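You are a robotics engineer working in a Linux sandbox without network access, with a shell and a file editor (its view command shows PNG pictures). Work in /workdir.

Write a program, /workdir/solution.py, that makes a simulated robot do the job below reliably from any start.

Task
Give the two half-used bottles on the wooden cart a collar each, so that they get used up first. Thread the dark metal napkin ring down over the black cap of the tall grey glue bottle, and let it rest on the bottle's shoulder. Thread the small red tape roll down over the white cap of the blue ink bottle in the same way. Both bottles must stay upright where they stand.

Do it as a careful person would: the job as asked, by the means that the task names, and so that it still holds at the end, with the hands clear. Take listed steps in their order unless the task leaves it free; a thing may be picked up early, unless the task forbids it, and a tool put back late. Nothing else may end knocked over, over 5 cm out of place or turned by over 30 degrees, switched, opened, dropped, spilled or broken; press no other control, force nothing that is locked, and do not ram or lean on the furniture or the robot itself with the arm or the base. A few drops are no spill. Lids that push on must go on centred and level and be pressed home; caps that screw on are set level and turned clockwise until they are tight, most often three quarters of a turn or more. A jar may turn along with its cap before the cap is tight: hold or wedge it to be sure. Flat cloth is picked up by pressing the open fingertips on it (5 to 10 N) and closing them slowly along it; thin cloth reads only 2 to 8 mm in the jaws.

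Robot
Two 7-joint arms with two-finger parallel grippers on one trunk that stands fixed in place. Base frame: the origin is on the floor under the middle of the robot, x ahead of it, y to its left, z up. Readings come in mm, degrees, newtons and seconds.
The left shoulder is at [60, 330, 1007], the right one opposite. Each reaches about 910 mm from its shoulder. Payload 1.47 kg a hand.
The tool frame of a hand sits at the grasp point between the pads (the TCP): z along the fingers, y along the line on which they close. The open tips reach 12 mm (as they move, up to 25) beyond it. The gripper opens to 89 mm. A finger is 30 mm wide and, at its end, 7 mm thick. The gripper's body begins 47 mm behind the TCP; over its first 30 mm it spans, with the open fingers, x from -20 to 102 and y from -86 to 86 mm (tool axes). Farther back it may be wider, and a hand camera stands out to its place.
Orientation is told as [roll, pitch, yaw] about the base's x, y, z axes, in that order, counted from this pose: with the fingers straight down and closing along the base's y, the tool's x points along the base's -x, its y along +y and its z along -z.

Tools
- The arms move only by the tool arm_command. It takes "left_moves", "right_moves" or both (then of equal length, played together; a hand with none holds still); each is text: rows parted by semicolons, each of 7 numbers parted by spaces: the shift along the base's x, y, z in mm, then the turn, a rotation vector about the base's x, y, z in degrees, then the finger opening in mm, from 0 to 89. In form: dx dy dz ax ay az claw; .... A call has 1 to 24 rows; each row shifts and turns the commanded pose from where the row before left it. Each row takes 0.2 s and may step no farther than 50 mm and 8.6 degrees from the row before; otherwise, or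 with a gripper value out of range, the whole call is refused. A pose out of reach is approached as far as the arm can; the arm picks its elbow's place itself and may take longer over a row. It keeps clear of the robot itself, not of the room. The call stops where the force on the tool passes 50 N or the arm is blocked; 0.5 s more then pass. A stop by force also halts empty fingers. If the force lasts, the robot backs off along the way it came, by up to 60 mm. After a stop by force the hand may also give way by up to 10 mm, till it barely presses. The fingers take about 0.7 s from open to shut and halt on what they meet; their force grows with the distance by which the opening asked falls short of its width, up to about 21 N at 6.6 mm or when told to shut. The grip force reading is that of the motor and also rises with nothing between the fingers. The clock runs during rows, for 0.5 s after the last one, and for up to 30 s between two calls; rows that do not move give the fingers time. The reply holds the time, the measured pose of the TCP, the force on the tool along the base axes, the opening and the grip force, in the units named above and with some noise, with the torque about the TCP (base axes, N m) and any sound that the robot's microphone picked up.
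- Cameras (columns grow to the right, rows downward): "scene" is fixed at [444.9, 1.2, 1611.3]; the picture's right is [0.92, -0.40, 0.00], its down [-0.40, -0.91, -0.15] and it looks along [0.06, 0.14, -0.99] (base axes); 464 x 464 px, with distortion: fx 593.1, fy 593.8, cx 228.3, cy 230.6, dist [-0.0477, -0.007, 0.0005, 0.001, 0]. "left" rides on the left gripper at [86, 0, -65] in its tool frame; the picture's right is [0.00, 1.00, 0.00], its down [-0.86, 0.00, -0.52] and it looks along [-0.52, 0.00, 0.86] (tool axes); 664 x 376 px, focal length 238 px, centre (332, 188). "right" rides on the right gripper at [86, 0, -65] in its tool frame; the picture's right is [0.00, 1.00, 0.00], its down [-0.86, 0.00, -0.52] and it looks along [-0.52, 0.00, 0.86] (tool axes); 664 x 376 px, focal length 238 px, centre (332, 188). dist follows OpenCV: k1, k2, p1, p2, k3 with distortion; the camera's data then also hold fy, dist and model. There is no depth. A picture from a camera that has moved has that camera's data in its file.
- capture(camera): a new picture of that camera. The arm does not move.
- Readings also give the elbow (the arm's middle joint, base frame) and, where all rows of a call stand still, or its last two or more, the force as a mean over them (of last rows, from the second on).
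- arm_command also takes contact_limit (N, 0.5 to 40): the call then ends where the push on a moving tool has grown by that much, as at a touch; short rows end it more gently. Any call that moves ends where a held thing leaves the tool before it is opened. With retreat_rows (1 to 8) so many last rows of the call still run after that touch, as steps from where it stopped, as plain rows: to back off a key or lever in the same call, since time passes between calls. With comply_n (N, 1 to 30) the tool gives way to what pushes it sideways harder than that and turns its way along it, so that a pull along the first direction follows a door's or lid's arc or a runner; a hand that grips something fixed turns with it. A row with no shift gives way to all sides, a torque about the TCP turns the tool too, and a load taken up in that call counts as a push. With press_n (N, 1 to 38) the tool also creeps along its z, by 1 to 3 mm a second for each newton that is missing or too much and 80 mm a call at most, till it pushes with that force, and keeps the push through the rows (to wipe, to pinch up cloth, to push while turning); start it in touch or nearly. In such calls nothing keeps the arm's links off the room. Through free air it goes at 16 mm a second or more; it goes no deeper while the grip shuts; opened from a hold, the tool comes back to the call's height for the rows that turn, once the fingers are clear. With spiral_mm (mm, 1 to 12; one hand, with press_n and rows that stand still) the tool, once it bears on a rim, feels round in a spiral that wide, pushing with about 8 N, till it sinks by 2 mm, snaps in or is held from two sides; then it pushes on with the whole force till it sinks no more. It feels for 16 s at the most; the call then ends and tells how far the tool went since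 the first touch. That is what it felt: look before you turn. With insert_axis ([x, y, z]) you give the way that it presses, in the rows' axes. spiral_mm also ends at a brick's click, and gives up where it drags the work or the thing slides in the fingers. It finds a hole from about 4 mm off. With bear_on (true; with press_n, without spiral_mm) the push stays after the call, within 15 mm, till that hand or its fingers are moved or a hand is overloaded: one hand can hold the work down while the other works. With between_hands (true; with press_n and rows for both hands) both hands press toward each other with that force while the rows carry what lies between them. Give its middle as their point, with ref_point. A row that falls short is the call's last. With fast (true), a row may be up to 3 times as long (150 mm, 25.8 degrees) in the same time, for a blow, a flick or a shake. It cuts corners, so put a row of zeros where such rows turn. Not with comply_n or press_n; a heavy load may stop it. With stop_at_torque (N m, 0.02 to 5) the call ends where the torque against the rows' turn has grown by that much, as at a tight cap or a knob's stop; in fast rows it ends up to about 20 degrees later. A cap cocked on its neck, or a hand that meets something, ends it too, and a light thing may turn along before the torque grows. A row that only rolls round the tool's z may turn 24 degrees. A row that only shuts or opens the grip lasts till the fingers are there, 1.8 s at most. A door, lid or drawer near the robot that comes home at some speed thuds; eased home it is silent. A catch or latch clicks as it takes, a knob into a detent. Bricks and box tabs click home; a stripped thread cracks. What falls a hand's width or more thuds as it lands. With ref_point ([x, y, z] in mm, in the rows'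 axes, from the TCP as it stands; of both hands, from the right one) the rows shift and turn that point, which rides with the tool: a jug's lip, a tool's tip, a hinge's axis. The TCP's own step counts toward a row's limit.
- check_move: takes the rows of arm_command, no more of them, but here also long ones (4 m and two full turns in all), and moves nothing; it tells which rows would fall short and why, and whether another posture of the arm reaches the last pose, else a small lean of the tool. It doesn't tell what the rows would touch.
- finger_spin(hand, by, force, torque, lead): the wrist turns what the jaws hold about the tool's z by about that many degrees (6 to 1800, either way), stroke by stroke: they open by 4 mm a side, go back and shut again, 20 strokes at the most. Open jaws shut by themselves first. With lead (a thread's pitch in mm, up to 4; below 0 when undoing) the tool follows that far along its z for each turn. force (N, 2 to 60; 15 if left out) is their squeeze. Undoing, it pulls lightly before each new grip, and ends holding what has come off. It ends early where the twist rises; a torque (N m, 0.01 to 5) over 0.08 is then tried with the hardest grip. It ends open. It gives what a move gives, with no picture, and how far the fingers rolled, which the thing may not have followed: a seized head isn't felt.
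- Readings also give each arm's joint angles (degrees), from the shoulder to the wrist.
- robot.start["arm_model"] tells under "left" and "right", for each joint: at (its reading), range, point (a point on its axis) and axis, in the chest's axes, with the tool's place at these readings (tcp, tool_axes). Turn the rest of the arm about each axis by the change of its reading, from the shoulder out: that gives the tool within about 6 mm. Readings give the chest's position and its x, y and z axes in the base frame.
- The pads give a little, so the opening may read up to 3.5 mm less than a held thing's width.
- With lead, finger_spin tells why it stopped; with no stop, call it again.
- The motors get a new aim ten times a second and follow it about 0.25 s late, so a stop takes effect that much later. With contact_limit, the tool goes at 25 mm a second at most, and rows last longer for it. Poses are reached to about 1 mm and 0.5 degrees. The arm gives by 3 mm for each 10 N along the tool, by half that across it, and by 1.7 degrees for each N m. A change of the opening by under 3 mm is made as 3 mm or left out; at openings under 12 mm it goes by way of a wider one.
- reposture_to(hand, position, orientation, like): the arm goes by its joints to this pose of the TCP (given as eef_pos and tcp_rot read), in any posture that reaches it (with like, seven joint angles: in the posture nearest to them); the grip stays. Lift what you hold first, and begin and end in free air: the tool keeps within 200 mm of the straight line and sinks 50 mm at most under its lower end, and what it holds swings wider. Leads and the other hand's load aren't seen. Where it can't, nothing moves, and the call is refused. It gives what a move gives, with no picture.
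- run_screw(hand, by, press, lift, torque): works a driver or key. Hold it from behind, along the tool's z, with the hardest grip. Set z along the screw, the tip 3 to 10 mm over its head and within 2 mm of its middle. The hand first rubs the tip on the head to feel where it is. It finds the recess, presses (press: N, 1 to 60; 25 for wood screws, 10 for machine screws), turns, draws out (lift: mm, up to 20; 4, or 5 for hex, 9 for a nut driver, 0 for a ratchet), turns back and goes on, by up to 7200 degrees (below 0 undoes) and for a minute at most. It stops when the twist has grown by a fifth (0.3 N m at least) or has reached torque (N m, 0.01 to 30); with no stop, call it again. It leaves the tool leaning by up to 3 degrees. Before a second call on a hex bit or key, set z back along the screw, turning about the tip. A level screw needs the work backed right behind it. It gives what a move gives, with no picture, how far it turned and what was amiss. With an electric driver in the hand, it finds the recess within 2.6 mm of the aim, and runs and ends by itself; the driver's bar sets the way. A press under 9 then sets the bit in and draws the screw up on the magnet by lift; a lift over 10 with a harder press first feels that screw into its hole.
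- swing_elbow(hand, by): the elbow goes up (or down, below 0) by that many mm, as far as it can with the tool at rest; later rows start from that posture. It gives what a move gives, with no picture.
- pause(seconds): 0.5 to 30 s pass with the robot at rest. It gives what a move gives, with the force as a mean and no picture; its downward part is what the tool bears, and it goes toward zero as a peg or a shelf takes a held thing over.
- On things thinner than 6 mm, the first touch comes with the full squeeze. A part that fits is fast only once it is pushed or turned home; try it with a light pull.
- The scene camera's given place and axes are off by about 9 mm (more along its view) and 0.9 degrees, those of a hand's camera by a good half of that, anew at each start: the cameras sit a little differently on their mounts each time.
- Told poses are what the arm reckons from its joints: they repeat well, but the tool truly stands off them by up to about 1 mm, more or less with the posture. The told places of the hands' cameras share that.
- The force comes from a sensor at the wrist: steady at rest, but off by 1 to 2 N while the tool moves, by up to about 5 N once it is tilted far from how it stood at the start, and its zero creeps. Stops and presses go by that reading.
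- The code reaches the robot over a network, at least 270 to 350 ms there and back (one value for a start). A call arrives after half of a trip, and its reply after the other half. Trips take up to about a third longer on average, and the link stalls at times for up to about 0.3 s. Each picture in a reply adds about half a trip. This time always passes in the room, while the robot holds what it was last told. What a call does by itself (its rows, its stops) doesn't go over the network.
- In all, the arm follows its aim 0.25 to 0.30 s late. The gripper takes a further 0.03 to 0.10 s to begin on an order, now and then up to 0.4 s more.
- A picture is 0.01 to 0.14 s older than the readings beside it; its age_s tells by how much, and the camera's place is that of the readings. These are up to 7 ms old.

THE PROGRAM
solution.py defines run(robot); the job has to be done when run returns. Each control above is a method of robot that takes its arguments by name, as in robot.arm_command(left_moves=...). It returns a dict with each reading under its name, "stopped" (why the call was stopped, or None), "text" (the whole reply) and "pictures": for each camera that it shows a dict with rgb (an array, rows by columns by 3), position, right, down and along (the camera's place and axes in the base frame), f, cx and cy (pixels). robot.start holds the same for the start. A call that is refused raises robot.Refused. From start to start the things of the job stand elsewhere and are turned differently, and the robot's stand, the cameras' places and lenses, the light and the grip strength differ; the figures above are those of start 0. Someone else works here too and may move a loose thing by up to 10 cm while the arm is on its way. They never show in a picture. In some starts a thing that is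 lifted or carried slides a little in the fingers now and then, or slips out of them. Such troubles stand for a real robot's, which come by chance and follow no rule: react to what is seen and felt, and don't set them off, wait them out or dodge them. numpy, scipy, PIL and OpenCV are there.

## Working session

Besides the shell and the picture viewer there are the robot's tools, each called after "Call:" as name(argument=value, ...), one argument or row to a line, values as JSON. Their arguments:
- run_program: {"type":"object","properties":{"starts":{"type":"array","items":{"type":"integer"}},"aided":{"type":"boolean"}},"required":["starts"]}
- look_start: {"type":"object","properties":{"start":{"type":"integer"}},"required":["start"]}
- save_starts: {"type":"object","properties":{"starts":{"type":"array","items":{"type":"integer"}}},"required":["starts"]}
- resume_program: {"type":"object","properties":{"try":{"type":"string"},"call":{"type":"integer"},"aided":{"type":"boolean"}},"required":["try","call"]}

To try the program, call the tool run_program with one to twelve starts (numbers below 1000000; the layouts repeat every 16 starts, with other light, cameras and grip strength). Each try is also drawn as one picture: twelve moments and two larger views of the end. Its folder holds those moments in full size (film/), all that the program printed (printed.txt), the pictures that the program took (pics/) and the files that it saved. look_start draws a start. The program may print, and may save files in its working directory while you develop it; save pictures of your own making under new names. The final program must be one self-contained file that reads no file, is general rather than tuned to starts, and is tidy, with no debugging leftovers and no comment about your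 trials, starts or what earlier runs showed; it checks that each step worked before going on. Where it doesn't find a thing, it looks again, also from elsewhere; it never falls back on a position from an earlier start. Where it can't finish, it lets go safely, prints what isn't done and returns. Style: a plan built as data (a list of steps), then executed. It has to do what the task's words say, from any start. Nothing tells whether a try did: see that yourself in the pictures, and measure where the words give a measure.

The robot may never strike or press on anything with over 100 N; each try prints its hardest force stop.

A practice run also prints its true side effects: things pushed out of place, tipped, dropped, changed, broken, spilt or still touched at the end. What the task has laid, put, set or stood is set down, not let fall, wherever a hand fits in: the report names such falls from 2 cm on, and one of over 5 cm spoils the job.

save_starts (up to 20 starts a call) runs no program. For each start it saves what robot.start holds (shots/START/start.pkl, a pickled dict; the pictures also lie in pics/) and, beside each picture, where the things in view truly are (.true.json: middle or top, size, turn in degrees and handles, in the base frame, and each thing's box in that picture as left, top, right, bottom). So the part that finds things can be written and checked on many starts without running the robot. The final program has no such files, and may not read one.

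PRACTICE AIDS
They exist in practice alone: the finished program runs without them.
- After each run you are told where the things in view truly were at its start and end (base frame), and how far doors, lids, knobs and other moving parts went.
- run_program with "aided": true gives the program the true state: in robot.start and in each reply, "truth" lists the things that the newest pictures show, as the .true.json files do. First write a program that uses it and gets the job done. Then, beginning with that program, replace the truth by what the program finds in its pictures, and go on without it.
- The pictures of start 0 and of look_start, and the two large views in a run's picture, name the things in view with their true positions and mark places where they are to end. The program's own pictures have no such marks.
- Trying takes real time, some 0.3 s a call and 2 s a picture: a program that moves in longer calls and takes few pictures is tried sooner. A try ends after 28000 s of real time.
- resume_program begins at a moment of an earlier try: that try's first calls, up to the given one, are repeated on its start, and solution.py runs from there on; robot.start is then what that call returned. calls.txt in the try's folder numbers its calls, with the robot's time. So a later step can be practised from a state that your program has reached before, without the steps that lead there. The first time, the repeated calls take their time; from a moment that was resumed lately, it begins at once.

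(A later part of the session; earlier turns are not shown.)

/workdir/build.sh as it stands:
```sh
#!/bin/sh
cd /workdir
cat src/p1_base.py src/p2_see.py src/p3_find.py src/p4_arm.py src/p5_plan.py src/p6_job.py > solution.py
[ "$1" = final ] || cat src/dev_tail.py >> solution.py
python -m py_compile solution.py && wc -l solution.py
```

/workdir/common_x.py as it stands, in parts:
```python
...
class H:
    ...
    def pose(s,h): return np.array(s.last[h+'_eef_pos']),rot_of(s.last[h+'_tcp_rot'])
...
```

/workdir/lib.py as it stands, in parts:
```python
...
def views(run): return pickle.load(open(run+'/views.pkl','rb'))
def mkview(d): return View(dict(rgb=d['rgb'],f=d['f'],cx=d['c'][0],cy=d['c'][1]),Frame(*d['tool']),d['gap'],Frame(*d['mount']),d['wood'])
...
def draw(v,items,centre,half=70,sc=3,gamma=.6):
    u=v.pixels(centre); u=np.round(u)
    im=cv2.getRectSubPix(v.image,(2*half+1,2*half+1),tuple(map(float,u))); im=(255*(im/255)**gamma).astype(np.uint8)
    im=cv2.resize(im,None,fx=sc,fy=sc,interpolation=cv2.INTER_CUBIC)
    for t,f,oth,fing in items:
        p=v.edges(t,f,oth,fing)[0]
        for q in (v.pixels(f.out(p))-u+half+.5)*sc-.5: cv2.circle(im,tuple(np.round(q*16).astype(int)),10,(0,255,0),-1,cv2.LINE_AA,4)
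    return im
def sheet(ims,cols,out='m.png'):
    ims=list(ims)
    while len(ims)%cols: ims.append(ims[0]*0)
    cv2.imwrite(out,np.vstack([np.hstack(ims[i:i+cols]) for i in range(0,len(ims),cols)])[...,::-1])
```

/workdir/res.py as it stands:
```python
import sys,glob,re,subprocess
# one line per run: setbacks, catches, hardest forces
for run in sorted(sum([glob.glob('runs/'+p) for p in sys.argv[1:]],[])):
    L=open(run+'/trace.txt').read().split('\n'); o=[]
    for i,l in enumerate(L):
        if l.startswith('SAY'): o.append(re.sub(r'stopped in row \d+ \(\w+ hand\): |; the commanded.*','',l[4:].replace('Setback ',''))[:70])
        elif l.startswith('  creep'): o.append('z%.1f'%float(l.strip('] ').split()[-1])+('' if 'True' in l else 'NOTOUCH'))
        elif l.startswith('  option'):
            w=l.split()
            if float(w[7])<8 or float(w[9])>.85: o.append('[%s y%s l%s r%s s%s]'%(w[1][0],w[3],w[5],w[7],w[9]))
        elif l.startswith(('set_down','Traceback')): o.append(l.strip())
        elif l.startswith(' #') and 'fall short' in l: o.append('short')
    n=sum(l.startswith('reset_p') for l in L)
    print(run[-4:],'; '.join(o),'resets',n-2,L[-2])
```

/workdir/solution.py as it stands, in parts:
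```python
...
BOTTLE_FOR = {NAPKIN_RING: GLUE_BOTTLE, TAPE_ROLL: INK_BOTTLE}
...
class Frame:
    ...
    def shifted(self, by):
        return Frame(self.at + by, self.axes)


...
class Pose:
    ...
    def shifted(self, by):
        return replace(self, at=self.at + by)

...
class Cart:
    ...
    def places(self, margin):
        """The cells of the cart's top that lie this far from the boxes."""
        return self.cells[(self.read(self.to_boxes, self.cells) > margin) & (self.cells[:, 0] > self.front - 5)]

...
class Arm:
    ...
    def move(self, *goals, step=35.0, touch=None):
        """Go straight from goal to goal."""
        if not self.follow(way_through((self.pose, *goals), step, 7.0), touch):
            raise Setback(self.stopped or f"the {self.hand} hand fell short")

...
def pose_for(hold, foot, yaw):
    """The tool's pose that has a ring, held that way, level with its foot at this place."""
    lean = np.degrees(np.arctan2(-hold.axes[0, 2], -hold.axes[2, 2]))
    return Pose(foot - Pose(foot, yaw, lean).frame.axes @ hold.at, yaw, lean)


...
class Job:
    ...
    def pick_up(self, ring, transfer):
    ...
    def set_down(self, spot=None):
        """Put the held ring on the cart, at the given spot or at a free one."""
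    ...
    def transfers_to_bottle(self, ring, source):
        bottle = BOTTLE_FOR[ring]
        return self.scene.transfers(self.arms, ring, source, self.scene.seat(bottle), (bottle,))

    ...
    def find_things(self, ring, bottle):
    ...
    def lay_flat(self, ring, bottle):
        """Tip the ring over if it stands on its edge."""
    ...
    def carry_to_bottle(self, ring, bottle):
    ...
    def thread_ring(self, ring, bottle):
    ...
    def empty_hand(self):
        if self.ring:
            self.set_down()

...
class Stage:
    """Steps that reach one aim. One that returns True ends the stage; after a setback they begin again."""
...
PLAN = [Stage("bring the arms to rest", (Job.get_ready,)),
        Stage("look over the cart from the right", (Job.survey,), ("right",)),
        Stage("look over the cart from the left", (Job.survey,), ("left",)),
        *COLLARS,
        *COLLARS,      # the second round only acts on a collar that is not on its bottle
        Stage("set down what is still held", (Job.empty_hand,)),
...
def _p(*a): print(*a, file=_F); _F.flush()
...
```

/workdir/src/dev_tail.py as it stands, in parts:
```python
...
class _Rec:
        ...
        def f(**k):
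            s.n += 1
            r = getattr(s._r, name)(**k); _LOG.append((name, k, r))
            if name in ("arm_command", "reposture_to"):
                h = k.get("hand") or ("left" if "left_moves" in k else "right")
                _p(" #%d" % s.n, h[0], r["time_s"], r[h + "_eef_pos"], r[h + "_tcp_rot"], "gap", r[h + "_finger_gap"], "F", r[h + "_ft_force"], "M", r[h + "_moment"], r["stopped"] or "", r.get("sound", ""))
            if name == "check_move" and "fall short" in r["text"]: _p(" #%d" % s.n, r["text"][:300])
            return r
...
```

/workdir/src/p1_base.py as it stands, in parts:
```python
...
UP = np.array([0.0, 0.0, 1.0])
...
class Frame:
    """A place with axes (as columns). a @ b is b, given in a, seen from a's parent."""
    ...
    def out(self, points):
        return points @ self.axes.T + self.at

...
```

Call:
run_program(
  starts=[1168,1176,1179,1175],
  aided=true,
)

```text
start 1168: the program ran to its end; ended at 379 s after 183 calls; force stops 0; side effects: ring tipped; picture: runs/026_start1168/film.png
truly, at the start (base frame, mm): napkin ring middle [533.0, 117.0, 739.0], turned -58.0 degrees; glue bottle middle [611.0, 37.0, 792.0], turned -18.0 degrees; paper tape roll middle [598.0, 129.0, 737.0], turned -105.0 degrees; ink bottle middle [674.0, 132.0, 777.0], turned -91.0 degrees; gift card middle [785.0, -190.0, 930.0], turned -100.0 degrees; card box lid middle [785.0, -145.0, 911.0], turned -90.0 degrees; flat gift bag middle [574.0, -322.0, 754.0], turned -84.0 degrees; flat gift bag middle [570.0, -322.0, 747.0], turned -95.0 degrees; flat gift bag middle [571.0, -317.0, 740.0], turned -92.0 degrees; flat gift bag middle [572.0, -321.0, 733.0], turned -84.0 degrees; card box middle [785.0, -145.0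, 828.0], turned -90.0 degrees; envelope middle [602.0, -233.0, 661.0], turned -178.0 degrees; magazine middle [601.0, -227.0, 653.0], turned -177.0 degrees; booklet middle [607.0, -232.0, 647.0], turned -178.0 degrees
truly, at the end (base frame, mm): napkin ring middle [610.0, 36.0, 836.0], turned -129.0 degrees; glue bottle middle [611.0, 37.0, 792.0], turned -18.0 degrees; paper tape roll middle [598.0, 129.0, 737.0], turned -105.0 degrees; ink bottle middle [674.0, 132.0, 777.0], turned -91.0 degrees; flat gift bag middle [574.0, -322.0, 754.0], turned -84.0 degrees; flat gift bag middle [570.0, -322.0, 747.0], turned -95.0 degrees; flat gift bag middle [571.0, -317.0, 740.0], turned -92.0 degrees; flat gift bag middle [572.0, -321.0, 733.0], turned -84.0 degrees; gift card middle [785.0, -190.0, 930.0], turned -100.0 degrees
truly, parts that move: cart pull out tray slides from 0 (shut) to 260 (open) mm: 0 at the start, 0 to 0 on the way, 0 at the end

start 1176: the program ran to its end; ended at 390 s after 172 calls; force stops 0; side effects: ring tipped; picture: runs/026_start1176/film.png
truly, at the start (base frame, mm): napkin ring middle [654.0, -142.0, 739.0], turned -21.0 degrees; glue bottle middle [547.0, 41.0, 792.0], turned -178.0 degrees; paper tape roll middle [612.0, 42.0, 737.0], turned 143.0 degrees; ink bottle middle [694.0, 189.0, 777.0], turned 21.0 degrees; flat gift bag middle [624.0, -372.0, 754.0], turned -84.0 degrees; flat gift bag middle [620.0, -372.0, 747.0], turned -95.0 degrees; card box lid middle [835.0, -195.0, 911.0], turned -90.0 degrees; flat gift bag middle [621.0, -367.0, 740.0], turned -92.0 degrees; gift card middle [835.0, -240.0, 930.0], turned -100.0 degrees; flat gift bag middle [622.0, -371.0, 733.0], turned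 -84.0 degrees
truly, at the end (base frame, mm): napkin ring middle [547.0, 42.0, 836.0], turned -137.0 degrees; glue bottle middle [547.0, 41.0, 792.0], turned -178.0 degrees; paper tape roll middle [612.0, 42.0, 737.0], turned 143.0 degrees; ink bottle middle [694.0, 189.0, 777.0], turned 21.0 degrees; flat gift bag middle [624.0, -372.0, 754.0], turned -84.0 degrees; flat gift bag middle [620.0, -372.0, 747.0], turned -95.0 degrees; flat gift bag middle [621.0, -367.0, 740.0], turned -92.0 degrees; flat gift bag middle [622.0, -371.0, 733.0], turned -84.0 degrees
truly, parts that move: cart pull out tray slides from 0 (shut) to 260 (open) mm: 0 at the start, 0 to 0 on the way, 0 at the end

start 1179: the program ran to its end; ended at 499 s after 234 calls; force stops 0; side effects: ring tipped; picture: runs/026_start1179/film.png
truly, at the start (base frame, mm): napkin ring middle [729.0, -58.0, 739.0], turned 87.0 degrees; glue bottle middle [650.0, 142.0, 792.0], turned 9.0 degrees; paper tape roll middle [561.0, 6.0, 737.0], turned -33.0 degrees; ink bottle middle [625.0, -4.0, 777.0], turned 169.0 degrees; flat gift bag middle [624.0, -372.0, 754.0], turned -84.0 degrees; flat gift bag middle [620.0, -372.0, 747.0], turned -95.0 degrees; flat gift bag middle [621.0, -367.0, 740.0], turned -92.0 degrees; flat gift bag middle [622.0, -371.0, 733.0], turned -84.0 degrees; gift card middle [835.0, -240.0, 930.0], turned -100.0 degrees; card box lid middle [835.0, -195.0, 911.0], turned -90.0 degrees
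truly, at the end (base frame, mm): napkin ring middle [650.0, 141.0, 836.0], turned -151.0 degrees; glue bottle middle [650.0, 142.0, 792.0], turned 9.0 degrees; paper tape roll middle [561.0, 6.0, 737.0], turned -33.0 degrees; ink bottle middle [626.0, 1.0, 777.0], turned 166.0 degrees; flat gift bag middle [624.0, -372.0, 754.0], turned -84.0 degrees; flat gift bag middle [620.0, -372.0, 747.0], turned -95.0 degrees; flat gift bag middle [621.0, -367.0, 740.0], turned -92.0 degrees; flat gift bag middle [622.0, -371.0, 733.0], turned -84.0 degrees
truly, parts that move: cart pull out tray slides from 0 (shut) to 260 (open) mm: 0 at the start, 0 to 0 on the way, 0 at the end

start 1175: the program ran to its end; ended at 364 s after 176 calls; force stops 0; side effects: none; picture: runs/026_start1175/film.png
truly, at the start (base frame, mm): napkin ring middle [555.0, -94.0, 739.0], turned -106.0 degrees; glue bottle middle [658.0, 84.0, 792.0], turned 106.0 degrees; paper tape roll middle [554.0, 120.0, 737.0], turned -84.0 degrees; ink bottle middle [730.0, -64.0, 777.0], turned -67.0 degrees; flat gift bag middle [624.0, -322.0, 754.0], turned -84.0 degrees; flat gift bag middle [620.0, -322.0, 747.0], turned -95.0 degrees; flat gift bag middle [621.0, -317.0, 740.0], turned -92.0 degrees; flat gift bag middle [622.0, -321.0, 733.0], turned -84.0 degrees; card box lid middle [835.0, -145.0, 911.0], turned -90.0 degrees; gift card middle [835.0, -190.0, 930.0], turned -100.0 degrees; envelope middle [652.0, -233.0, 661.0], turned -178.0 degrees; magazine middle [651.0, -227.0, 653.0], turned -177.0 degrees; booklet middle [657.0, -232.0, 647.0], turned -178.0 degrees; card box middle [835.0, -145.0, 828.0], turned -90.0 degrees
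truly, at the end (base frame, mm): napkin ring middle [659.0, 83.0, 836.0], turned -144.0 degrees; glue bottle middle [658.0, 84.0, 792.0], turned 106.0 degrees; paper tape roll middle [554.0, 120.0, 737.0], turned -84.0 degrees; ink bottle middle [730.0, -64.0, 777.0], turned -67.0 degrees; flat gift bag middle [624.0, -322.0, 754.0], turned -84.0 degrees; flat gift bag middle [620.0, -322.0, 747.0], turned -95.0 degrees; flat gift bag middle [621.0, -317.0, 740.0], turned -92.0 degrees; flat gift bag middle [622.0, -321.0, 733.0], turned -84.0 degrees
truly, parts that move: cart pull out tray slides from 0 (shut) to 260 (open) mm: 0 at the start, 0 to 0 on the way, 0 at the end
```

```bash
cd /workdir && for r in runs/026_*; do echo $r; grep  "EDGE [fs]\|SAY\|^topple\|^drag\|Trace\|cant [^0]" $r/trace.txt | cut -c1-130; done
```

```text
runs/026_start1168
SAY Setback stopped in row 6 (right hand): the held thing left the tool; the commanded pose is now the measured one
EDGE seen True [508.88 121.21 748.02]
topple napkin ring 
EDGE flat [513.36 140.75 739.97]
EDGE seen True [528.99 -27.96 747.66]
topple napkin ring 
EDGE flat [544.87 -12.28 739.91]
EDGE seen True [518.42 128.19 747.5 ]
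topple napkin ring 
EDGE flat [524.9  149.19 739.87]
EDGE seen True [516.5  -16.66 748.13]
topple napkin ring 
EDGE flat [521.75 -38.09 739.9 ]
runs/026_start1175
EDGE seen True [633.62  10.52 747.15]
topple napkin ring 
EDGE flat [651.19  22.87 739.77]
SAY Setback stopped in row 16 (right hand): the held thing left the tool; the commanded pose is now the measured one
SAY Setback the fingers closed to 28 mm, which is not the napkin ring's width
EDGE seen True [630.65 -50.66 746.79]
topple napkin ring 
EDGE flat [623.66 -34.79 739.58]
EDGE seen True [566.39  53.2  747.69]
topple napkin ring 
EDGE flat [572.24  31.4  740.15]
EDGE seen True [564.13 -19.99 748.33]
topple napkin ring 
EDGE flat [578.15 -34.05 739.72]
runs/026_start1176
EDGE seen True [581.82 -33.68 747.32]
topple napkin ring 
  option right yaw -14 lean 0 room 38 strain 0.0 cant 15
EDGE flat [587.43 -14.02 739.3 ]
EDGE seen True [598.58 -13.22 747.56]
topple napkin ring 
EDGE flat [592.77 -33.11 739.72]
EDGE seen True [605.56 -69.8  747.24]
topple napkin ring 
EDGE flat [615.88 -51.64 739.17]
EDGE seen True [545.56 -90.07 747.17]
topple napkin ring 
EDGE flat [555.63 -71.44 739.31]
runs/026_start1179
SAY Setback the napkin ring is not in sight
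EDGE seen True [ 658.85 -106.09  747.53]
topple napkin ring 
EDGE flat [674.16 -90.1  739.29]
SAY Setback stopped in row 12 (right hand): the held thing left the tool; the commanded pose is now the measured one
EDGE seen True [708.33 -43.71 747.56]
topple napkin ring 
  option right yaw -29 lean 0 room 24 strain 0.0 cant 30
EDGE flat [718.52 -26.25 739.6 ]
SAY Setback stopped in row 9 (right hand): the held thing left the tool; the commanded pose is now the measured one
EDGE seen True [615.69 -58.18 747.53]
topple napkin ring 
  option left yaw 91 lean 0 room 37 strain 0.0 cant -15
EDGE flat [614.84 -43.22 739.54]
EDGE seen True [ 545.42 -110.28  747.99]
topple napkin ring 
EDGE flat [ 551.19 -129.02  738.91]
SAY Setback stopped in row 23 (left hand): the held thing left the tool; the commanded pose is now the measured one
```

```bash
cd /workdir && cat > tface.py <<'E'
from lib import *
ims=[]
for run in ['runs/026_start1168','runs/026_start1176']:
    vs=[d for d in views(run) if d['ring']=='napkin ring']
    for d in [vs[0],vs[-3],vs[-1]]:
        v=mkview(d); f=v.tool@Frame(*d['hold2'])
        ims.append(draw(v,[],f.out(9*UP),55,4,.5))
sheet(ims,3)
E
python tface.py
```

```text
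(no output)
```

View /workdir/m.png

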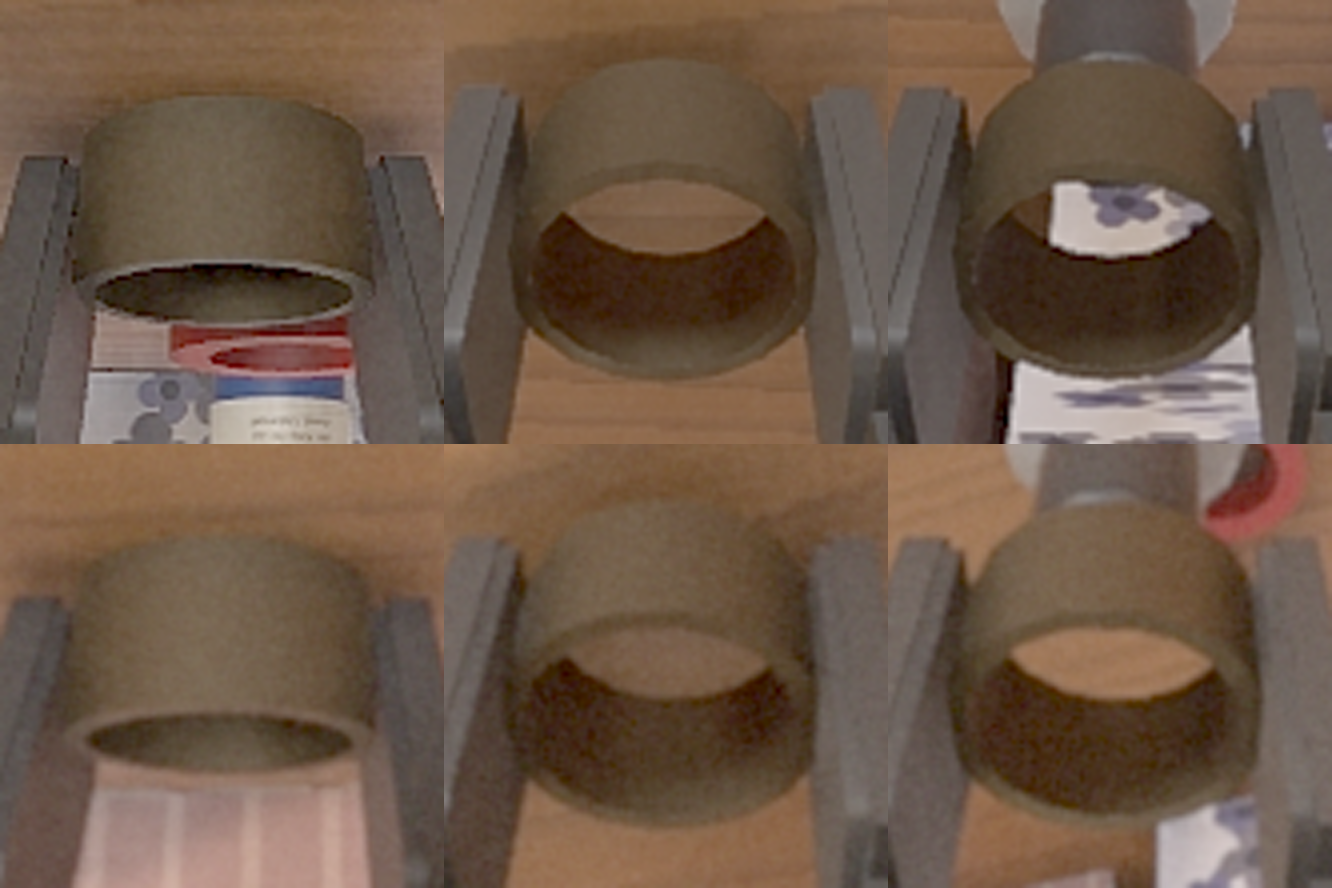

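```bash
cd /workdir && cat > src/dev_grips.py <<'E'

# ---- shifted grips experiment
_ALL = GRIPS
def _shift(j, ring, bottle, grip):
    global GRIPS
    j.empty_hand(); j.find_things(ring, bottle); j.lay_flat(ring, bottle)
    GRIPS = (grip,)
    try: tr = j.transfers_to_bottle(ring, j.scene.places[ring].at)
    finally: GRIPS = _ALL
    if not tr or tr[0].room < -5: _p("GRIP", ring.name, grip, "none"); return
    _p("GRIP", ring.name, grip)
    j.pick_up(ring, tr[0]); j.carry_to_bottle(ring, bottle); _p("GRIP hold", j.hold.at - tr[0].hold.at, "lean %.1f" % pose_for(j.hold, np.zeros(3), 0).lean, "gap", j.arm.gap)
    j.thread_ring(ring, bottle)
    j.arm.move(j.arm.pose.shifted(45 * UP), step=5); j.set_down(); _p("GRIP ok")
PLAN[3:7] = [Stage("grip", (_shift,), (*pair, g), 2) for pair in BOTTLE_FOR.items() for g in _ALL if g[1]]
def print(*a, **k): "file" in k and k["file"].write(" ".join(map(str, a)) + "\n")
E
./build.sh; cat src/dev_grips.py >> solution.py
```

```text
1536 solution.py
```

Call:
run_program(
  starts=[1170,1175],
  aided=true,
)

```text
start 1170: the program ran to its end; ended at 485 s after 272 calls; force stops 0; side effects: none; picture: runs/027_start1170/film.png
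truly, at the start (base frame, mm): napkin ring middle [704.0, 111.0, 739.0], turned 111.0 degrees; glue bottle middle [670.0, -58.0, 792.0], turned -71.0 degrees; paper tape roll middle [556.0, 98.0, 737.0], turned -9.0 degrees; ink bottle middle [568.0, 12.0, 777.0], turned -27.0 degrees; card box lid middle [835.0, -145.0, 911.0], turned -90.0 degrees; flat gift bag middle [624.0, -322.0, 754.0], turned -84.0 degrees; gift card middle [835.0, -190.0, 930.0], turned -100.0 degrees; flat gift bag middle [620.0, -322.0, 747.0], turned -95.0 degrees; flat gift bag middle [621.0, -317.0, 740.0], turned -92.0 degrees; flat gift bag middle [622.0, -321.0, 733.0], turned -84.0 degrees; envelope middle [652.0, -233.0, 661.0], turned -178.0 degrees; card box middle [835.0, -145.0, 828.0], turned -90.0 degrees
truly, at the end (base frame, mm): napkin ring middle [585.0, -83.0, 739.0], turned 127.0 degrees; glue bottle middle [670.0, -58.0, 792.0], turned -71.0 degrees; paper tape roll middle [609.0, 96.0, 737.0], turned 23.0 degrees; ink bottle middle [568.0, 12.0, 777.0], turned -27.0 degrees; flat gift bag middle [624.0, -322.0, 754.0], turned -84.0 degrees; flat gift bag middle [620.0, -322.0, 747.0], turned -95.0 degrees; flat gift bag middle [621.0, -317.0, 740.0], turned -92.0 degrees; flat gift bag middle [622.0, -321.0, 733.0], turned -84.0 degrees
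truly, parts that move: cart pull out tray slides from 0 (shut) to 260 (open) mm: 0 at the start, 0 to 0 on the way, 0 at the end

start 1175: the program ran to its end; ended at 489 s after 282 calls; force stops 0; side effects: none; picture: runs/027_start1175/film.png
truly, at the start (base frame, mm): napkin ring middle [555.0, -94.0, 739.0], turned -106.0 degrees; glue bottle middle [658.0, 84.0, 792.0], turned 106.0 degrees; paper tape roll middle [554.0, 120.0, 737.0], turned -84.0 degrees; ink bottle middle [730.0, -64.0, 777.0], turned -67.0 degrees; flat gift bag middle [624.0, -322.0, 754.0], turned -84.0 degrees; flat gift bag middle [620.0, -322.0, 747.0], turned -95.0 degrees; flat gift bag middle [621.0, -317.0, 740.0], turned -92.0 degrees; flat gift bag middle [622.0, -321.0, 733.0], turned -84.0 degrees; card box lid middle [835.0, -145.0, 911.0], turned -90.0 degrees; gift card middle [835.0, -190.0, 930.0], turned -100.0 degrees; envelope middle [652.0, -233.0, 661.0], turned -178.0 degrees; magazine middle [651.0, -227.0, 653.0], turned -177.0 degrees; booklet middle [657.0, -232.0, 647.0], turned -178.0 degrees; card box middle [835.0, -145.0, 828.0], turned -90.0 degrees
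truly, at the end (base frame, mm): napkin ring middle [595.0, 0.0, 739.0], turned -109.0 degrees; glue bottle middle [658.0, 84.0, 792.0], turned 106.0 degrees; paper tape roll middle [567.0, -63.0, 737.0], turned -42.0 degrees; ink bottle middle [730.0, -64.0, 777.0], turned -67.0 degrees; flat gift bag middle [624.0, -322.0, 754.0], turned -84.0 degrees; flat gift bag middle [620.0, -322.0, 747.0], turned -95.0 degrees; flat gift bag middle [621.0, -317.0, 740.0], turned -92.0 degrees; flat gift bag middle [622.0, -321.0, 733.0], turned -84.0 degrees
truly, parts that move: cart pull out tray slides from 0 (shut) to 260 (open) mm: 0 at the start, 0 to 0 on the way, 0 at the end
```

```bash
cd /workdir && for r in runs/027_*; do echo $r; grep  "GRIP\|SAY\|^topple\|^drag\|Trace\|creep" $r/trace.txt | cut -c1-130; done
```

```text
runs/027_start1170
GRIP napkin ring (0, 7) none
GRIP napkin ring (15, 11)
GRIP hold [0.63 0.07 1.33] lean 14.6 gap 34.4
  creep touched True foot [669.95 -58.95 827.34]
  creep touched True foot [678.51 120.34 729.6 ]
GRIP ok
GRIP napkin ring (22, 11)
GRIP hold [-0.67  0.1   0.99] lean 22.7 gap 34.4
  creep touched True foot [669.9  -59.43 827.46]
  creep touched True foot [584.91 -81.1  730.05]
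GRIP ok
GRIP napkin ring (30, 7)
GRIP hold [-0.14  0.02  0.73] lean 30.9 gap 34.4
  creep touched True foot [670.48 -58.87 827.61]
  creep touched True foot [585.27 -84.17 730.13]
GRIP ok
GRIP napkin ring (-25, 7)
GRIP hold [-0.15 -0.   -0.52] lean -26.4 gap 34.4
  creep touched True foot [670.1  -58.99 828.6 ]
  creep touched True foot [585.06 -83.43 730.8 ]
GRIP ok
GRIP tape roll (0, 7)
GRIP hold [-1.4  -0.    1.23] lean -1.5 gap 42.4
  creep touched True foot [568.89  11.17 803.85]
  creep touched True foot [606.08  95.86 729.86]
GRIP ok
GRIP tape roll (15, 11)
GRIP hold [-0.25 -0.01  0.67] lean 14.8 gap 43.1
  creep touched True foot [568.91  11.72 804.16]
  creep touched True foot [593.73 128.96 730.1 ]
GRIP ok
GRIP tape roll (22, 11)
GRIP hold [-0.59 -0.11  0.35] lean 21.6 gap 42.8
  creep touched True foot [568.71  10.81 803.88]
  creep touched True foot [594.76 128.82 730.02]
GRIP ok
GRIP tape roll (30, 7)
GRIP hold [-0.98 -0.02  1.18] lean 29.5 gap 42.8
  creep touched True foot [568.95  11.32 804.07]
  creep touched True foot [593.91 128.92 729.86]
GRIP ok
GRIP tape roll (-25, 7)
GRIP hold [0.55 0.08 0.66] lean -26.7 gap 43.5
  creep touched True foot [568.74  12.41 804.7 ]
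  creep touched True foot [608.95  95.83 730.57]
GRIP ok
runs/027_start1175
GRIP napkin ring (0, 7)
GRIP hold [ 0.15 -0.1   5.99] lean -0.3 gap 34.3
  creep touched True foot [658.33  82.84 828.01]
  creep touched True foot [593.89  -0.37 730.81]
GRIP ok
GRIP napkin ring (15, 11)
SAY Setback the napkin ring is not in sight
GRIP napkin ring (15, 11)
GRIP hold [-0.58 -0.03  0.2 ] lean 14.7 gap 34.3
  creep touched True foot [658.69  82.3  828.31]
  creep touched True foot [593.74   0.05 730.72]
GRIP ok
GRIP napkin ring (22, 11)
GRIP hold [-0.3  -0.04  0.34] lean 22.4 gap 34.3
  creep touched True foot [658.46  82.91 854.61]
  creep touched True foot [656.42  83.04 855.34]
  creep touched True foot [660.17  83.17 829.2 ]
  creep touched True foot [594.11  -0.46 730.52]
GRIP ok
GRIP napkin ring (30, 7)
GRIP hold [-0.5 -0.   1.4] lean 30.4 gap 34.1
  creep touched True foot [657.57  83.02 828.3 ]
  creep touched True foot [594.52   0.04 730.83]
GRIP ok
GRIP napkin ring (-25, 7)
GRIP hold [-1.28 -0.02  0.89] lean -25.3 gap 34.3
  creep touched True foot [657.56  84.77 827.53]
  creep touched True foot [594.23   0.19 730.41]
GRIP ok
GRIP tape roll (0, 7) none
GRIP tape roll (15, 11)
GRIP hold [-1.12 -0.1   1.03] lean 14.7 gap 43.7
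  creep touched True foot [730.32 -63.88 803.87]
  creep touched True foot [638.5  -80.62 730.  ]
GRIP ok
GRIP tape roll (22, 11)
GRIP hold [-1.57 -0.1   1.26] lean 22.5 gap 42.9
  creep touched True foot [729.57 -63.67 803.67]
  creep touched True foot [636.12 -84.61 730.27]
GRIP ok
GRIP tape roll (30, 7)
GRIP hold [-0.22 -0.12  0.47] lean 29.8 gap 43.2
  creep touched True foot [729.91 -63.47 804.  ]
  creep touched True foot [591.32 -90.31 730.21]
GRIP ok
GRIP tape roll (-25, 7)
SAY Setback the right hand has no pose with enough room there
  creep touched True foot [567.   -62.75 730.44]
GRIP tape roll (-25, 7) none
```

```bash
cd /workdir && ./build.sh && rm -rf src_v3 && cp -r src src_v3
```

```text
1536 solution.py
```

Call:
run_program(
  starts=[1196,1197,1198,1199,1200,1201,1202,1203,1204,1205,1206,1207],
)

```text
start 1196: the program ran to its end; ended at 135 s after 69 calls; force stops 0; side effects: none; picture: runs/028_start1196/film.png
truly, at the start (base frame, mm): napkin ring middle [658.0, -128.0, 739.0], turned -13.0 degrees; glue bottle middle [508.0, -81.0, 792.0], turned 118.0 degrees; paper tape roll middle [511.0, 178.0, 737.0], turned -147.0 degrees; ink bottle middle [493.0, 51.0, 777.0], turned -122.0 degrees; flat gift bag middle [574.0, -372.0, 754.0], turned -84.0 degrees; flat gift bag middle [570.0, -372.0, 747.0], turned -95.0 degrees; gift card middle [785.0, -240.0, 930.0], turned -100.0 degrees; flat gift bag middle [571.0, -367.0, 740.0], turned -92.0 degrees; card box lid middle [785.0, -195.0, 911.0], turned -90.0 degrees; flat gift bag middle [572.0, -371.0, 733.0], turned -84.0 degrees; card box middle [785.0, -195.0, 828.0], turned -90.0 degrees; envelope middle [602.0, -283.0, 661.0], turned -178.0 degrees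; booklet middle [607.0, -282.0, 647.0], turned -178.0 degrees; cart pull out tray middle [690.0, -230.0, 635.0], slid to 0.0 (shut 0.0, open 260.0); wrapped gift middle [820.0, -425.0, 807.0], turned -90.0 degrees; album box middle [890.0, -200.0, 850.0], turned -90.0 degrees
truly, at the end (base frame, mm): napkin ring middle [509.0, -81.0, 836.0], turned -10.0 degrees; glue bottle middle [508.0, -81.0, 792.0], turned 118.0 degrees; paper tape roll middle [493.0, 51.0, 812.0], turned -147.0 degrees; ink bottle middle [493.0, 51.0, 777.0], turned -122.0 degrees; flat gift bag middle [574.0, -372.0, 754.0], turned -84.0 degrees; flat gift bag middle [570.0, -372.0, 747.0], turned -95.0 degrees; flat gift bag middle [571.0, -367.0, 740.0], turned -92.0 degrees; flat gift bag middle [572.0, -371.0, 733.0], turned -84.0 degrees; gift card middle [785.0, -240.0, 930.0], turned -100.0 degrees; card box lid middle [785.0, -195.0, 911.0], turned -90.0 degrees
truly, parts that move: cart pull out tray slides from 0 (shut) to 260 (open) mm: 0 at the start, 0 to 0 on the way, 0 at the end
thread the napkin ring onto the glue bottle: Setback: things no longer stand as they did

start 1197: the program ran to its end; ended at 116 s after 61 calls; force stops 0; side effects: none; picture: runs/028_start1197/film.png
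truly, at the start (base frame, mm): napkin ring middle [585.0, -160.0, 739.0], turned 78.0 degrees; glue bottle middle [661.0, -169.0, 792.0], turned 27.0 degrees; paper tape roll middle [572.0, -9.0, 737.0], turned 87.0 degrees; ink bottle middle [665.0, -6.0, 777.0], turned -111.0 degrees; flat gift bag middle [624.0, -372.0, 754.0], turned -84.0 degrees; flat gift bag middle [620.0, -372.0, 747.0], turned -95.0 degrees; flat gift bag middle [621.0, -367.0, 740.0], turned -92.0 degrees; flat gift bag middle [622.0, -371.0, 733.0], turned -84.0 degrees; card box lid middle [835.0, -195.0, 911.0], turned -90.0 degrees; envelope middle [652.0, -283.0, 661.0], turned -178.0 degrees; magazine middle [651.0, -277.0, 653.0], turned -177.0 degrees; card box middle [835.0, -195.0, 828.0], turned -90.0 degrees; booklet middle [657.0, -282.0, 647.0], turned -178.0 degrees; cart pull out tray middle [740.0, -230.0, 635.0], slid to 0.0 (shut 0.0, open 260.0); small keepsake box lid middle [870.0, 100.0, 945.0], turned -90.0 degrees; booklet middle [663.0, 16.0, 653.0], turned -177.0 degrees
truly, at the end (base frame, mm): napkin ring middle [661.0, -169.0, 836.0], turned 78.0 degrees; glue bottle middle [661.0, -169.0, 792.0], turned 27.0 degrees; paper tape roll middle [665.0, -6.0, 812.0], turned 87.0 degrees; ink bottle middle [665.0, -6.0, 777.0], turned -111.0 degrees; flat gift bag middle [624.0, -372.0, 754.0], turned -84.0 degrees; flat gift bag middle [620.0, -372.0, 747.0], turned -95.0 degrees; flat gift bag middle [621.0, -367.0, 740.0], turned -92.0 degrees; flat gift bag middle [622.0, -371.0, 733.0], turned -84.0 degrees
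truly, parts that move: cart pull out tray slides from 0 (shut) to 260 (open) mm: 0 at the start, 0 to 0 on the way, 0 at the end

start 1198: the program ran to its end; ended at 140 s after 72 calls; force stops 0; side effects: none; picture: runs/028_start1198/film.png
truly, at the start (base frame, mm): napkin ring middle [671.0, -24.0, 739.0], turned -141.0 degrees; glue bottle middle [741.0, -96.0, 792.0], turned -26.0 degrees; paper tape roll middle [622.0, 57.0, 737.0], turned -65.0 degrees; ink bottle middle [711.0, 190.0, 777.0], turned 134.0 degrees; flat gift bag middle [674.0, -322.0, 754.0], turned -84.0 degrees; flat gift bag middle [670.0, -322.0, 747.0], turned -95.0 degrees; flat gift bag middle [671.0, -317.0, 740.0], turned -92.0 degrees; flat gift bag middle [672.0, -321.0, 733.0], turned -84.0 degrees; envelope middle [702.0, -233.0, 661.0], turned -178.0 degrees; card box lid middle [885.0, -145.0, 911.0], turned -90.0 degrees
truly, at the end (base frame, mm): napkin ring middle [741.0, -97.0, 836.0], turned -147.0 degrees; glue bottle middle [741.0, -96.0, 792.0], turned -26.0 degrees; paper tape roll middle [711.0, 189.0, 812.0], turned -64.0 degrees; ink bottle middle [711.0, 190.0, 777.0], turned 134.0 degrees; flat gift bag middle [674.0, -322.0, 754.0], turned -84.0 degrees; flat gift bag middle [670.0, -322.0, 747.0], turned -95.0 degrees; flat gift bag middle [671.0, -317.0, 740.0], turned -92.0 degrees; flat gift bag middle [672.0, -321.0, 733.0], turned -84.0 degrees
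truly, parts that move: cart pull out tray slides from 0 (shut) to 260 (open) mm: 0 at the start, 0 to 0 on the way, 0 at the end
thread the napkin ring onto the glue bottle: Setback: things no longer stand as they did

start 1199: the program ran to its end; ended at 130 s after 63 calls; force stops 0; side effects: none; picture: runs/028_start1199/film.png
truly, at the start (base frame, mm): napkin ring middle [617.0, -159.0, 739.0], turned 145.0 degrees; glue bottle middle [629.0, -88.0, 792.0], turned 0.0 degrees; paper tape roll middle [643.0, -13.0, 737.0], turned 89.0 degrees; ink bottle middle [527.0, 25.0, 777.0], turned 3.0 degrees; flat gift bag middle [574.0, -372.0, 754.0], turned -84.0 degrees; gift card middle [785.0, -240.0, 930.0], turned -100.0 degrees; flat gift bag middle [570.0, -372.0, 747.0], turned -95.0 degrees; flat gift bag middle [571.0, -367.0, 740.0], turned -92.0 degrees; card box lid middle [785.0, -195.0, 911.0], turned -90.0 degrees; flat gift bag middle [572.0, -371.0, 733.0], turned -84.0 degrees; small keepsake box lid middle [820.0, 100.0, 945.0], turned -90.0 degrees; small keepsake box middle [820.0, 100.0, 907.0], turned -90.0 degrees
truly, at the end (base frame, mm): napkin ring middle [630.0, -89.0, 836.0], turned 145.0 degrees; glue bottle middle [629.0, -88.0, 792.0], turned 0.0 degrees; paper tape roll middle [527.0, 25.0, 812.0], turned 89.0 degrees; ink bottle middle [527.0, 25.0, 777.0], turned 3.0 degrees; flat gift bag middle [574.0, -372.0, 754.0], turned -84.0 degrees; flat gift bag middle [570.0, -372.0, 747.0], turned -95.0 degrees; flat gift bag middle [571.0, -367.0, 740.0], turned -92.0 degrees; flat gift bag middle [572.0, -371.0, 733.0], turned -84.0 degrees; gift card middle [785.0, -240.0, 930.0], turned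 -100.0 degrees; card box lid middle [785.0, -195.0, 911.0], turned -90.0 degrees
truly, parts that move: cart pull out tray slides from 0 (shut) to 260 (open) mm: 0 at the start, 0 to 0 on the way, 0 at the end

start 1200: the program ran to its end; ended at 112 s after 63 calls; force stops 0; side effects: none; picture: runs/028_start1200/film.png
truly, at the start (base frame, mm): napkin ring middle [533.0, 117.0, 739.0], turned -58.0 degrees; glue bottle middle [611.0, 37.0, 792.0], turned -18.0 degrees; paper tape roll middle [598.0, 129.0, 737.0], turned -105.0 degrees; ink bottle middle [674.0, 132.0, 777.0], turned -91.0 degrees; small keepsake box lid middle [820.0, 150.0, 945.0], turned -90.0 degrees; card box lid middle [785.0, -145.0, 911.0], turned -90.0 degrees; gift card middle [785.0, -190.0, 930.0], turned -100.0 degrees; flat gift bag middle [574.0, -322.0, 754.0], turned -84.0 degrees
truly, at the end (base frame, mm): napkin ring middle [611.0, 37.0, 836.0], turned -58.0 degrees; glue bottle middle [611.0, 37.0, 792.0], turned -18.0 degrees; paper tape roll middle [674.0, 132.0, 812.0], turned -95.0 degrees; ink bottle middle [674.0, 132.0, 777.0], turned -91.0 degrees; flat gift bag middle [574.0, -322.0, 754.0], turned -84.0 degrees; flat gift bag middle [570.0, -321.0, 747.0], turned -95.0 degrees; flat gift bag middle [572.0, -317.0, 740.0], turned -92.0 degrees; flat gift bag middle [572.0, -321.0, 733.0], turned -84.0 degrees; gift card middle [785.0, -190.0, 930.0], turned -100.0 degrees
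truly, parts that move: cart pull out tray slides from 0 (shut) to 260 (open) mm: 0 at the start, 0 to 0 on the way, 0 at the end

start 1201: the program ran to its end; ended at 145 s after 72 calls; force stops 0; side effects: none; picture: runs/028_start1201/film.png
truly, at the start (base frame, mm): napkin ring middle [734.0, -104.0, 739.0], turned 120.0 degrees; glue bottle middle [669.0, 71.0, 792.0], turned -85.0 degrees; paper tape roll middle [703.0, 147.0, 737.0], turned -160.0 degrees; ink bottle middle [651.0, -88.0, 777.0], turned -175.0 degrees; flat gift bag middle [674.0, -372.0, 754.0], turned -84.0 degrees; flat gift bag middle [670.0, -372.0, 747.0], turned -95.0 degrees; flat gift bag middle [671.0, -367.0, 740.0], turned -92.0 degrees; flat gift bag middle [672.0, -371.0, 733.0], turned -84.0 degrees
truly, at the end (base frame, mm): napkin ring middle [669.0, 71.0, 836.0], turned 123.0 degrees; glue bottle middle [669.0, 71.0, 792.0], turned -85.0 degrees; paper tape roll middle [651.0, -89.0, 812.0], turned -160.0 degrees; ink bottle middle [651.0, -88.0, 777.0], turned -175.0 degrees; flat gift bag middle [674.0, -372.0, 754.0], turned -84.0 degrees; flat gift bag middle [670.0, -372.0, 747.0], turned -95.0 degrees; flat gift bag middle [671.0, -367.0, 740.0], turned -92.0 degrees; flat gift bag middle [672.0, -371.0, 733.0], turned -84.0 degrees
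thread the napkin ring onto the glue bottle: Setback: things no longer stand as they did

start 1202: the program ran to its end; ended at 115 s after 61 calls; force stops 0; side effects: none; picture: runs/028_start1202/film.png
truly, at the start (base frame, mm): napkin ring middle [704.0, 111.0, 739.0], turned 111.0 degrees; glue bottle middle [670.0, -58.0, 792.0], turned -71.0 degrees; paper tape roll middle [556.0, 98.0, 737.0], turned -9.0 degrees; ink bottle middle [568.0, 12.0, 777.0], turned -27.0 degrees; flat gift bag middle [624.0, -322.0, 754.0], turned -84.0 degrees; flat gift bag middle [620.0, -322.0, 747.0], turned -95.0 degrees; flat gift bag middle [621.0, -317.0, 740.0], turned -92.0 degrees; flat gift bag middle [622.0, -321.0, 733.0], turned -84.0 degrees; gift card middle [835.0, -190.0, 930.0], turned -100.0 degrees; card box lid middle [835.0, -145.0, 911.0], turned -90.0 degrees; envelope middle [652.0, -233.0, 661.0], turned -178.0 degrees; magazine middle [651.0, -227.0, 653.0], turned -177.0 degrees; booklet middle [657.0, -232.0, 647.0], turned -178.0 degrees; card box middle [835.0, -145.0, 828.0], turned -90.0 degrees
truly, at the end (base frame, mm): napkin ring middle [670.0, -59.0, 836.0], turned 110.0 degrees; glue bottle middle [670.0, -58.0, 792.0], turned -71.0 degrees; paper tape roll middle [567.0, 13.0, 812.0], turned -14.0 degrees; ink bottle middle [568.0, 12.0, 777.0], turned -27.0 degrees; flat gift bag middle [624.0, -322.0, 754.0], turned -84.0 degrees; flat gift bag middle [620.0, -322.0, 747.0], turned -95.0 degrees; flat gift bag middle [621.0, -317.0, 740.0], turned -92.0 degrees; flat gift bag middle [622.0, -321.0, 733.0], turned -84.0 degrees
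truly, parts that move: cart pull out tray slides from 0 (shut) to 260 (open) mm: 0 at the start, 0 to 0 on the way, 0 at the end

start 1203: the program ran to its end; ended at 166 s after 87 calls; force stops 0; side effects: none; picture: runs/028_start1203/film.png
truly, at the start (base frame, mm): napkin ring middle [664.0, -109.0, 739.0], turned 9.0 degrees; glue bottle middle [723.0, 48.0, 792.0], turned -49.0 degrees; paper tape roll middle [717.0, 186.0, 737.0], turned -168.0 degrees; ink bottle middle [723.0, -163.0, 777.0], turned -98.0 degrees; flat gift bag middle [674.0, -372.0, 754.0], turned -84.0 degrees
truly, at the end (base frame, mm): napkin ring middle [723.0, 48.0, 836.0], turned 19.0 degrees; glue bottle middle [723.0, 48.0, 792.0], turned -49.0 degrees; paper tape roll middle [723.0, -163.0, 812.0], turned -167.0 degrees; ink bottle middle [723.0, -163.0, 777.0], turned -98.0 degrees; flat gift bag middle [674.0, -372.0, 754.0], turned -84.0 degrees; flat gift bag middle [670.0, -372.0, 747.0], turned -95.0 degrees; flat gift bag middle [671.0, -367.0, 740.0], turned -92.0 degrees; flat gift bag middle [672.0, -371.0, 733.0], turned -84.0 degrees
truly, parts that move: cart pull out tray slides from 0 (shut) to 260 (open) mm: 0 at the start, 0 to 0 on the way, 0 at the end
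thread the tape roll onto the ink bottle: Setback: the left hand has no pose with enough room there

start 1204: the program ran to its end; ended at 142 s after 74 calls; force stops 0; side effects: none; picture: runs/028_start1204/film.png
truly, at the start (base frame, mm): napkin ring middle [594.0, 86.0, 739.0], turned 28.0 degrees; glue bottle middle [532.0, 161.0, 792.0], turned 107.0 degrees; paper tape roll middle [516.0, -30.0, 737.0], turned -4.0 degrees; ink bottle middle [670.0, -130.0, 777.0], turned -130.0 degrees; small keepsake box lid middle [820.0, 100.0, 945.0], turned -90.0 degrees; small keepsake box middle [820.0, 100.0, 907.0], turned -90.0 degrees; keepsake box lid middle [815.0, 100.0, 836.0], turned -90.0 degrees; card box lid middle [785.0, -195.0, 911.0], turned -90.0 degrees; gift card middle [785.0, -240.0, 930.0], turned -100.0 degrees; flat gift bag middle [574.0, -372.0, 754.0], turned -84.0 degrees; flat gift bag middle [570.0, -372.0, 747.0], turned -95.0 degrees; flat gift bag middle [571.0, -367.0, 740.0], turned -92.0 degrees; flat gift bag middle [572.0, -371.0, 733.0], turned -84.0 degrees; keepsake box middle [815.0, 100.0, 790.0], turned -90.0 degrees; card box middle [785.0, -195.0, 828.0], turned -90.0 degrees; envelope middle [602.0, -283.0, 661.0], turned -178.0 degrees
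truly, at the end (base frame, mm): napkin ring middle [531.0, 161.0, 836.0], turned 26.0 degrees; glue bottle middle [532.0, 161.0, 792.0], turned 107.0 degrees; paper tape roll middle [669.0, -130.0, 812.0], turned -3.0 degrees; ink bottle middle [670.0, -130.0, 777.0], turned -130.0 degrees; flat gift bag middle [574.0, -372.0, 754.0], turned -84.0 degrees; flat gift bag middle [570.0, -372.0, 747.0], turned -95.0 degrees; flat gift bag middle [571.0, -367.0, 740.0], turned -92.0 degrees; flat gift bag middle [572.0, -371.0, 733.0], turned -84.0 degrees; gift card middle [785.0, -240.0, 930.0], turned -100.0 degrees; card box lid middle [785.0, -195.0, 911.0], turned -90.0 degrees
truly, parts that move: cart pull out tray slides from 0 (shut) to 260 (open) mm: 0 at the start, 0 to 0 on the way, 0 at the end
thread the napkin ring onto the glue bottle: Setback: things no longer stand as they did

start 1205: the program ran to its end; ended at 130 s after 65 calls; force stops 0; side effects: none; picture: runs/028_start1205/film.png
truly, at the start (base frame, mm): napkin ring middle [746.0, -139.0, 739.0], turned -118.0 degrees; glue bottle middle [701.0, 70.0, 792.0], turned 75.0 degrees; paper tape roll middle [708.0, -38.0, 737.0], turned -3.0 degrees; ink bottle middle [561.0, 124.0, 777.0], turned 54.0 degrees; flat gift bag middle [624.0, -422.0, 754.0], turned -84.0 degrees; flat gift bag middle [620.0, -422.0, 747.0], turned -95.0 degrees; card box lid middle [835.0, -245.0, 911.0], turned -90.0 degrees; flat gift bag middle [621.0, -417.0, 740.0], turned -92.0 degrees; gift card middle [835.0, -290.0, 930.0], turned -100.0 degrees
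truly, at the end (base frame, mm): napkin ring middle [700.0, 70.0, 836.0], turned -117.0 degrees; glue bottle middle [701.0, 70.0, 792.0], turned 75.0 degrees; paper tape roll middle [562.0, 124.0, 812.0], turned -4.0 degrees; ink bottle middle [561.0, 124.0, 777.0], turned 54.0 degrees; flat gift bag middle [624.0, -422.0, 754.0], turned -84.0 degrees; flat gift bag middle [620.0, -422.0, 747.0], turned -95.0 degrees; flat gift bag middle [621.0, -417.0, 740.0], turned -92.0 degrees; flat gift bag middle [622.0, -421.0, 733.0], turned -84.0 degrees

start 1206: the program ran to its end; ended at 140 s after 72 calls; force stops 0; side effects: none; picture: runs/028_start1206/film.png
truly, at the start (base frame, mm): napkin ring middle [680.0, 42.0, 739.0], turned -146.0 degrees; glue bottle middle [607.0, -4.0, 792.0], turned 103.0 degrees; paper tape roll middle [621.0, 234.0, 737.0], turned -59.0 degrees; ink bottle middle [743.0, -35.0, 777.0], turned 29.0 degrees; flat gift bag middle [624.0, -322.0, 754.0], turned -84.0 degrees; flat gift bag middle [620.0, -322.0, 747.0], turned -95.0 degrees; flat gift bag middle [621.0, -317.0, 740.0], turned -92.0 degrees; flat gift bag middle [622.0, -321.0, 733.0], turned -84.0 degrees; gift card middle [835.0, -190.0, 930.0], turned -100.0 degrees; card box lid middle [835.0, -145.0, 911.0], turned -90.0 degrees; envelope middle [652.0, -233.0, 661.0], turned -178.0 degrees
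truly, at the end (base frame, mm): napkin ring middle [607.0, -5.0, 836.0], turned -153.0 degrees; glue bottle middle [607.0, -4.0, 792.0], turned 103.0 degrees; paper tape roll middle [744.0, -36.0, 812.0], turned -58.0 degrees; ink bottle middle [743.0, -35.0, 777.0], turned 29.0 degrees; flat gift bag middle [624.0, -322.0, 754.0], turned -84.0 degrees; flat gift bag middle [620.0, -322.0, 747.0], turned -95.0 degrees; flat gift bag middle [621.0, -317.0, 740.0], turned -92.0 degrees; flat gift bag middle [622.0, -321.0, 733.0], turned -84.0 degrees
thread the napkin ring onto the glue bottle: Setback: the napkin ring is not in sight

start 1207: the program ran to its end; ended at 127 s after 66 calls; force stops 0; side effects: none; picture: runs/028_start1207/film.png
truly, at the start (base frame, mm): napkin ring middle [555.0, -94.0, 739.0], turned -106.0 degrees; glue bottle middle [658.0, 84.0, 792.0], turned 106.0 degrees; paper tape roll middle [554.0, 120.0, 737.0], turned -84.0 degrees; ink bottle middle [730.0, -64.0, 777.0], turned -67.0 degrees; flat gift bag middle [624.0, -322.0, 754.0], turned -84.0 degrees; flat gift bag middle [620.0, -322.0, 747.0], turned -95.0 degrees; flat gift bag middle [621.0, -317.0, 740.0], turned -92.0 degrees; flat gift bag middle [622.0, -321.0, 733.0], turned -84.0 degrees; card box lid middle [835.0, -145.0, 911.0], turned -90.0 degrees; envelope middle [652.0, -233.0, 661.0], turned -178.0 degrees; magazine middle [651.0, -227.0, 653.0], turned -177.0 degrees; small keepsake box lid middle [870.0, 150.0, 945.0], turned -90.0 degrees; booklet middle [657.0, -232.0, 647.0], turned -178.0 degrees; booklet middle [663.0, 66.0, 653.0], turned -177.0 degrees
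truly, at the end (base frame, mm): napkin ring middle [658.0, 83.0, 836.0], turned -108.0 degrees; glue bottle middle [658.0, 84.0, 792.0], turned 106.0 degrees; paper tape roll middle [730.0, -65.0, 812.0], turned -84.0 degrees; ink bottle middle [730.0, -64.0, 777.0], turned -67.0 degrees; flat gift bag middle [624.0, -322.0, 754.0], turned -84.0 degrees; flat gift bag middle [620.0, -322.0, 747.0], turned -95.0 degrees; flat gift bag middle [621.0, -317.0, 740.0], turned -92.0 degrees; flat gift bag middle [622.0, -321.0, 733.0], turned -84.0 degrees
truly, parts that move: cart pull out tray slides from 0 (shut) to 260 (open) mm: 0 at the start, 0 to 0 on the way, 0 at the end
```

```bash
cd /workdir && python res.py '028*'
```

```text
1196 things no longer stand as they did; z827.3; z804.2 resets 0 cpu 9
1197 z825.8; z802.2 resets 0 cpu 7
1198 things no longer stand as they did; z827.3; z802.9 resets 0 cpu 8
1199 z827.4; z804.5 resets 0 cpu 7
1200 z827.4; z804.0 resets 0 cpu 6
1201 things no longer stand as they did; z827.7; z803.9 resets 0 cpu 8
1202 z827.0; z803.2 resets 0 cpu 7
1203 z827.2; the left hand has no pose with enough room there; set_down; z729.8; z803.7 resets 0 cpu 9
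1204 things no longer stand as they did; z827.0; z803.4 resets 0 cpu 9
1205 [r y0 l30 r4 s0.1]; z827.7; z804.1 resets 0 cpu 11
1206 the napkin ring is not in sight; z828.3; [l y10 l30 r3 s0.5]; z805.2 resets 0 cpu 13
1207 z827.5; z804.1 resets 0 cpu 8
```

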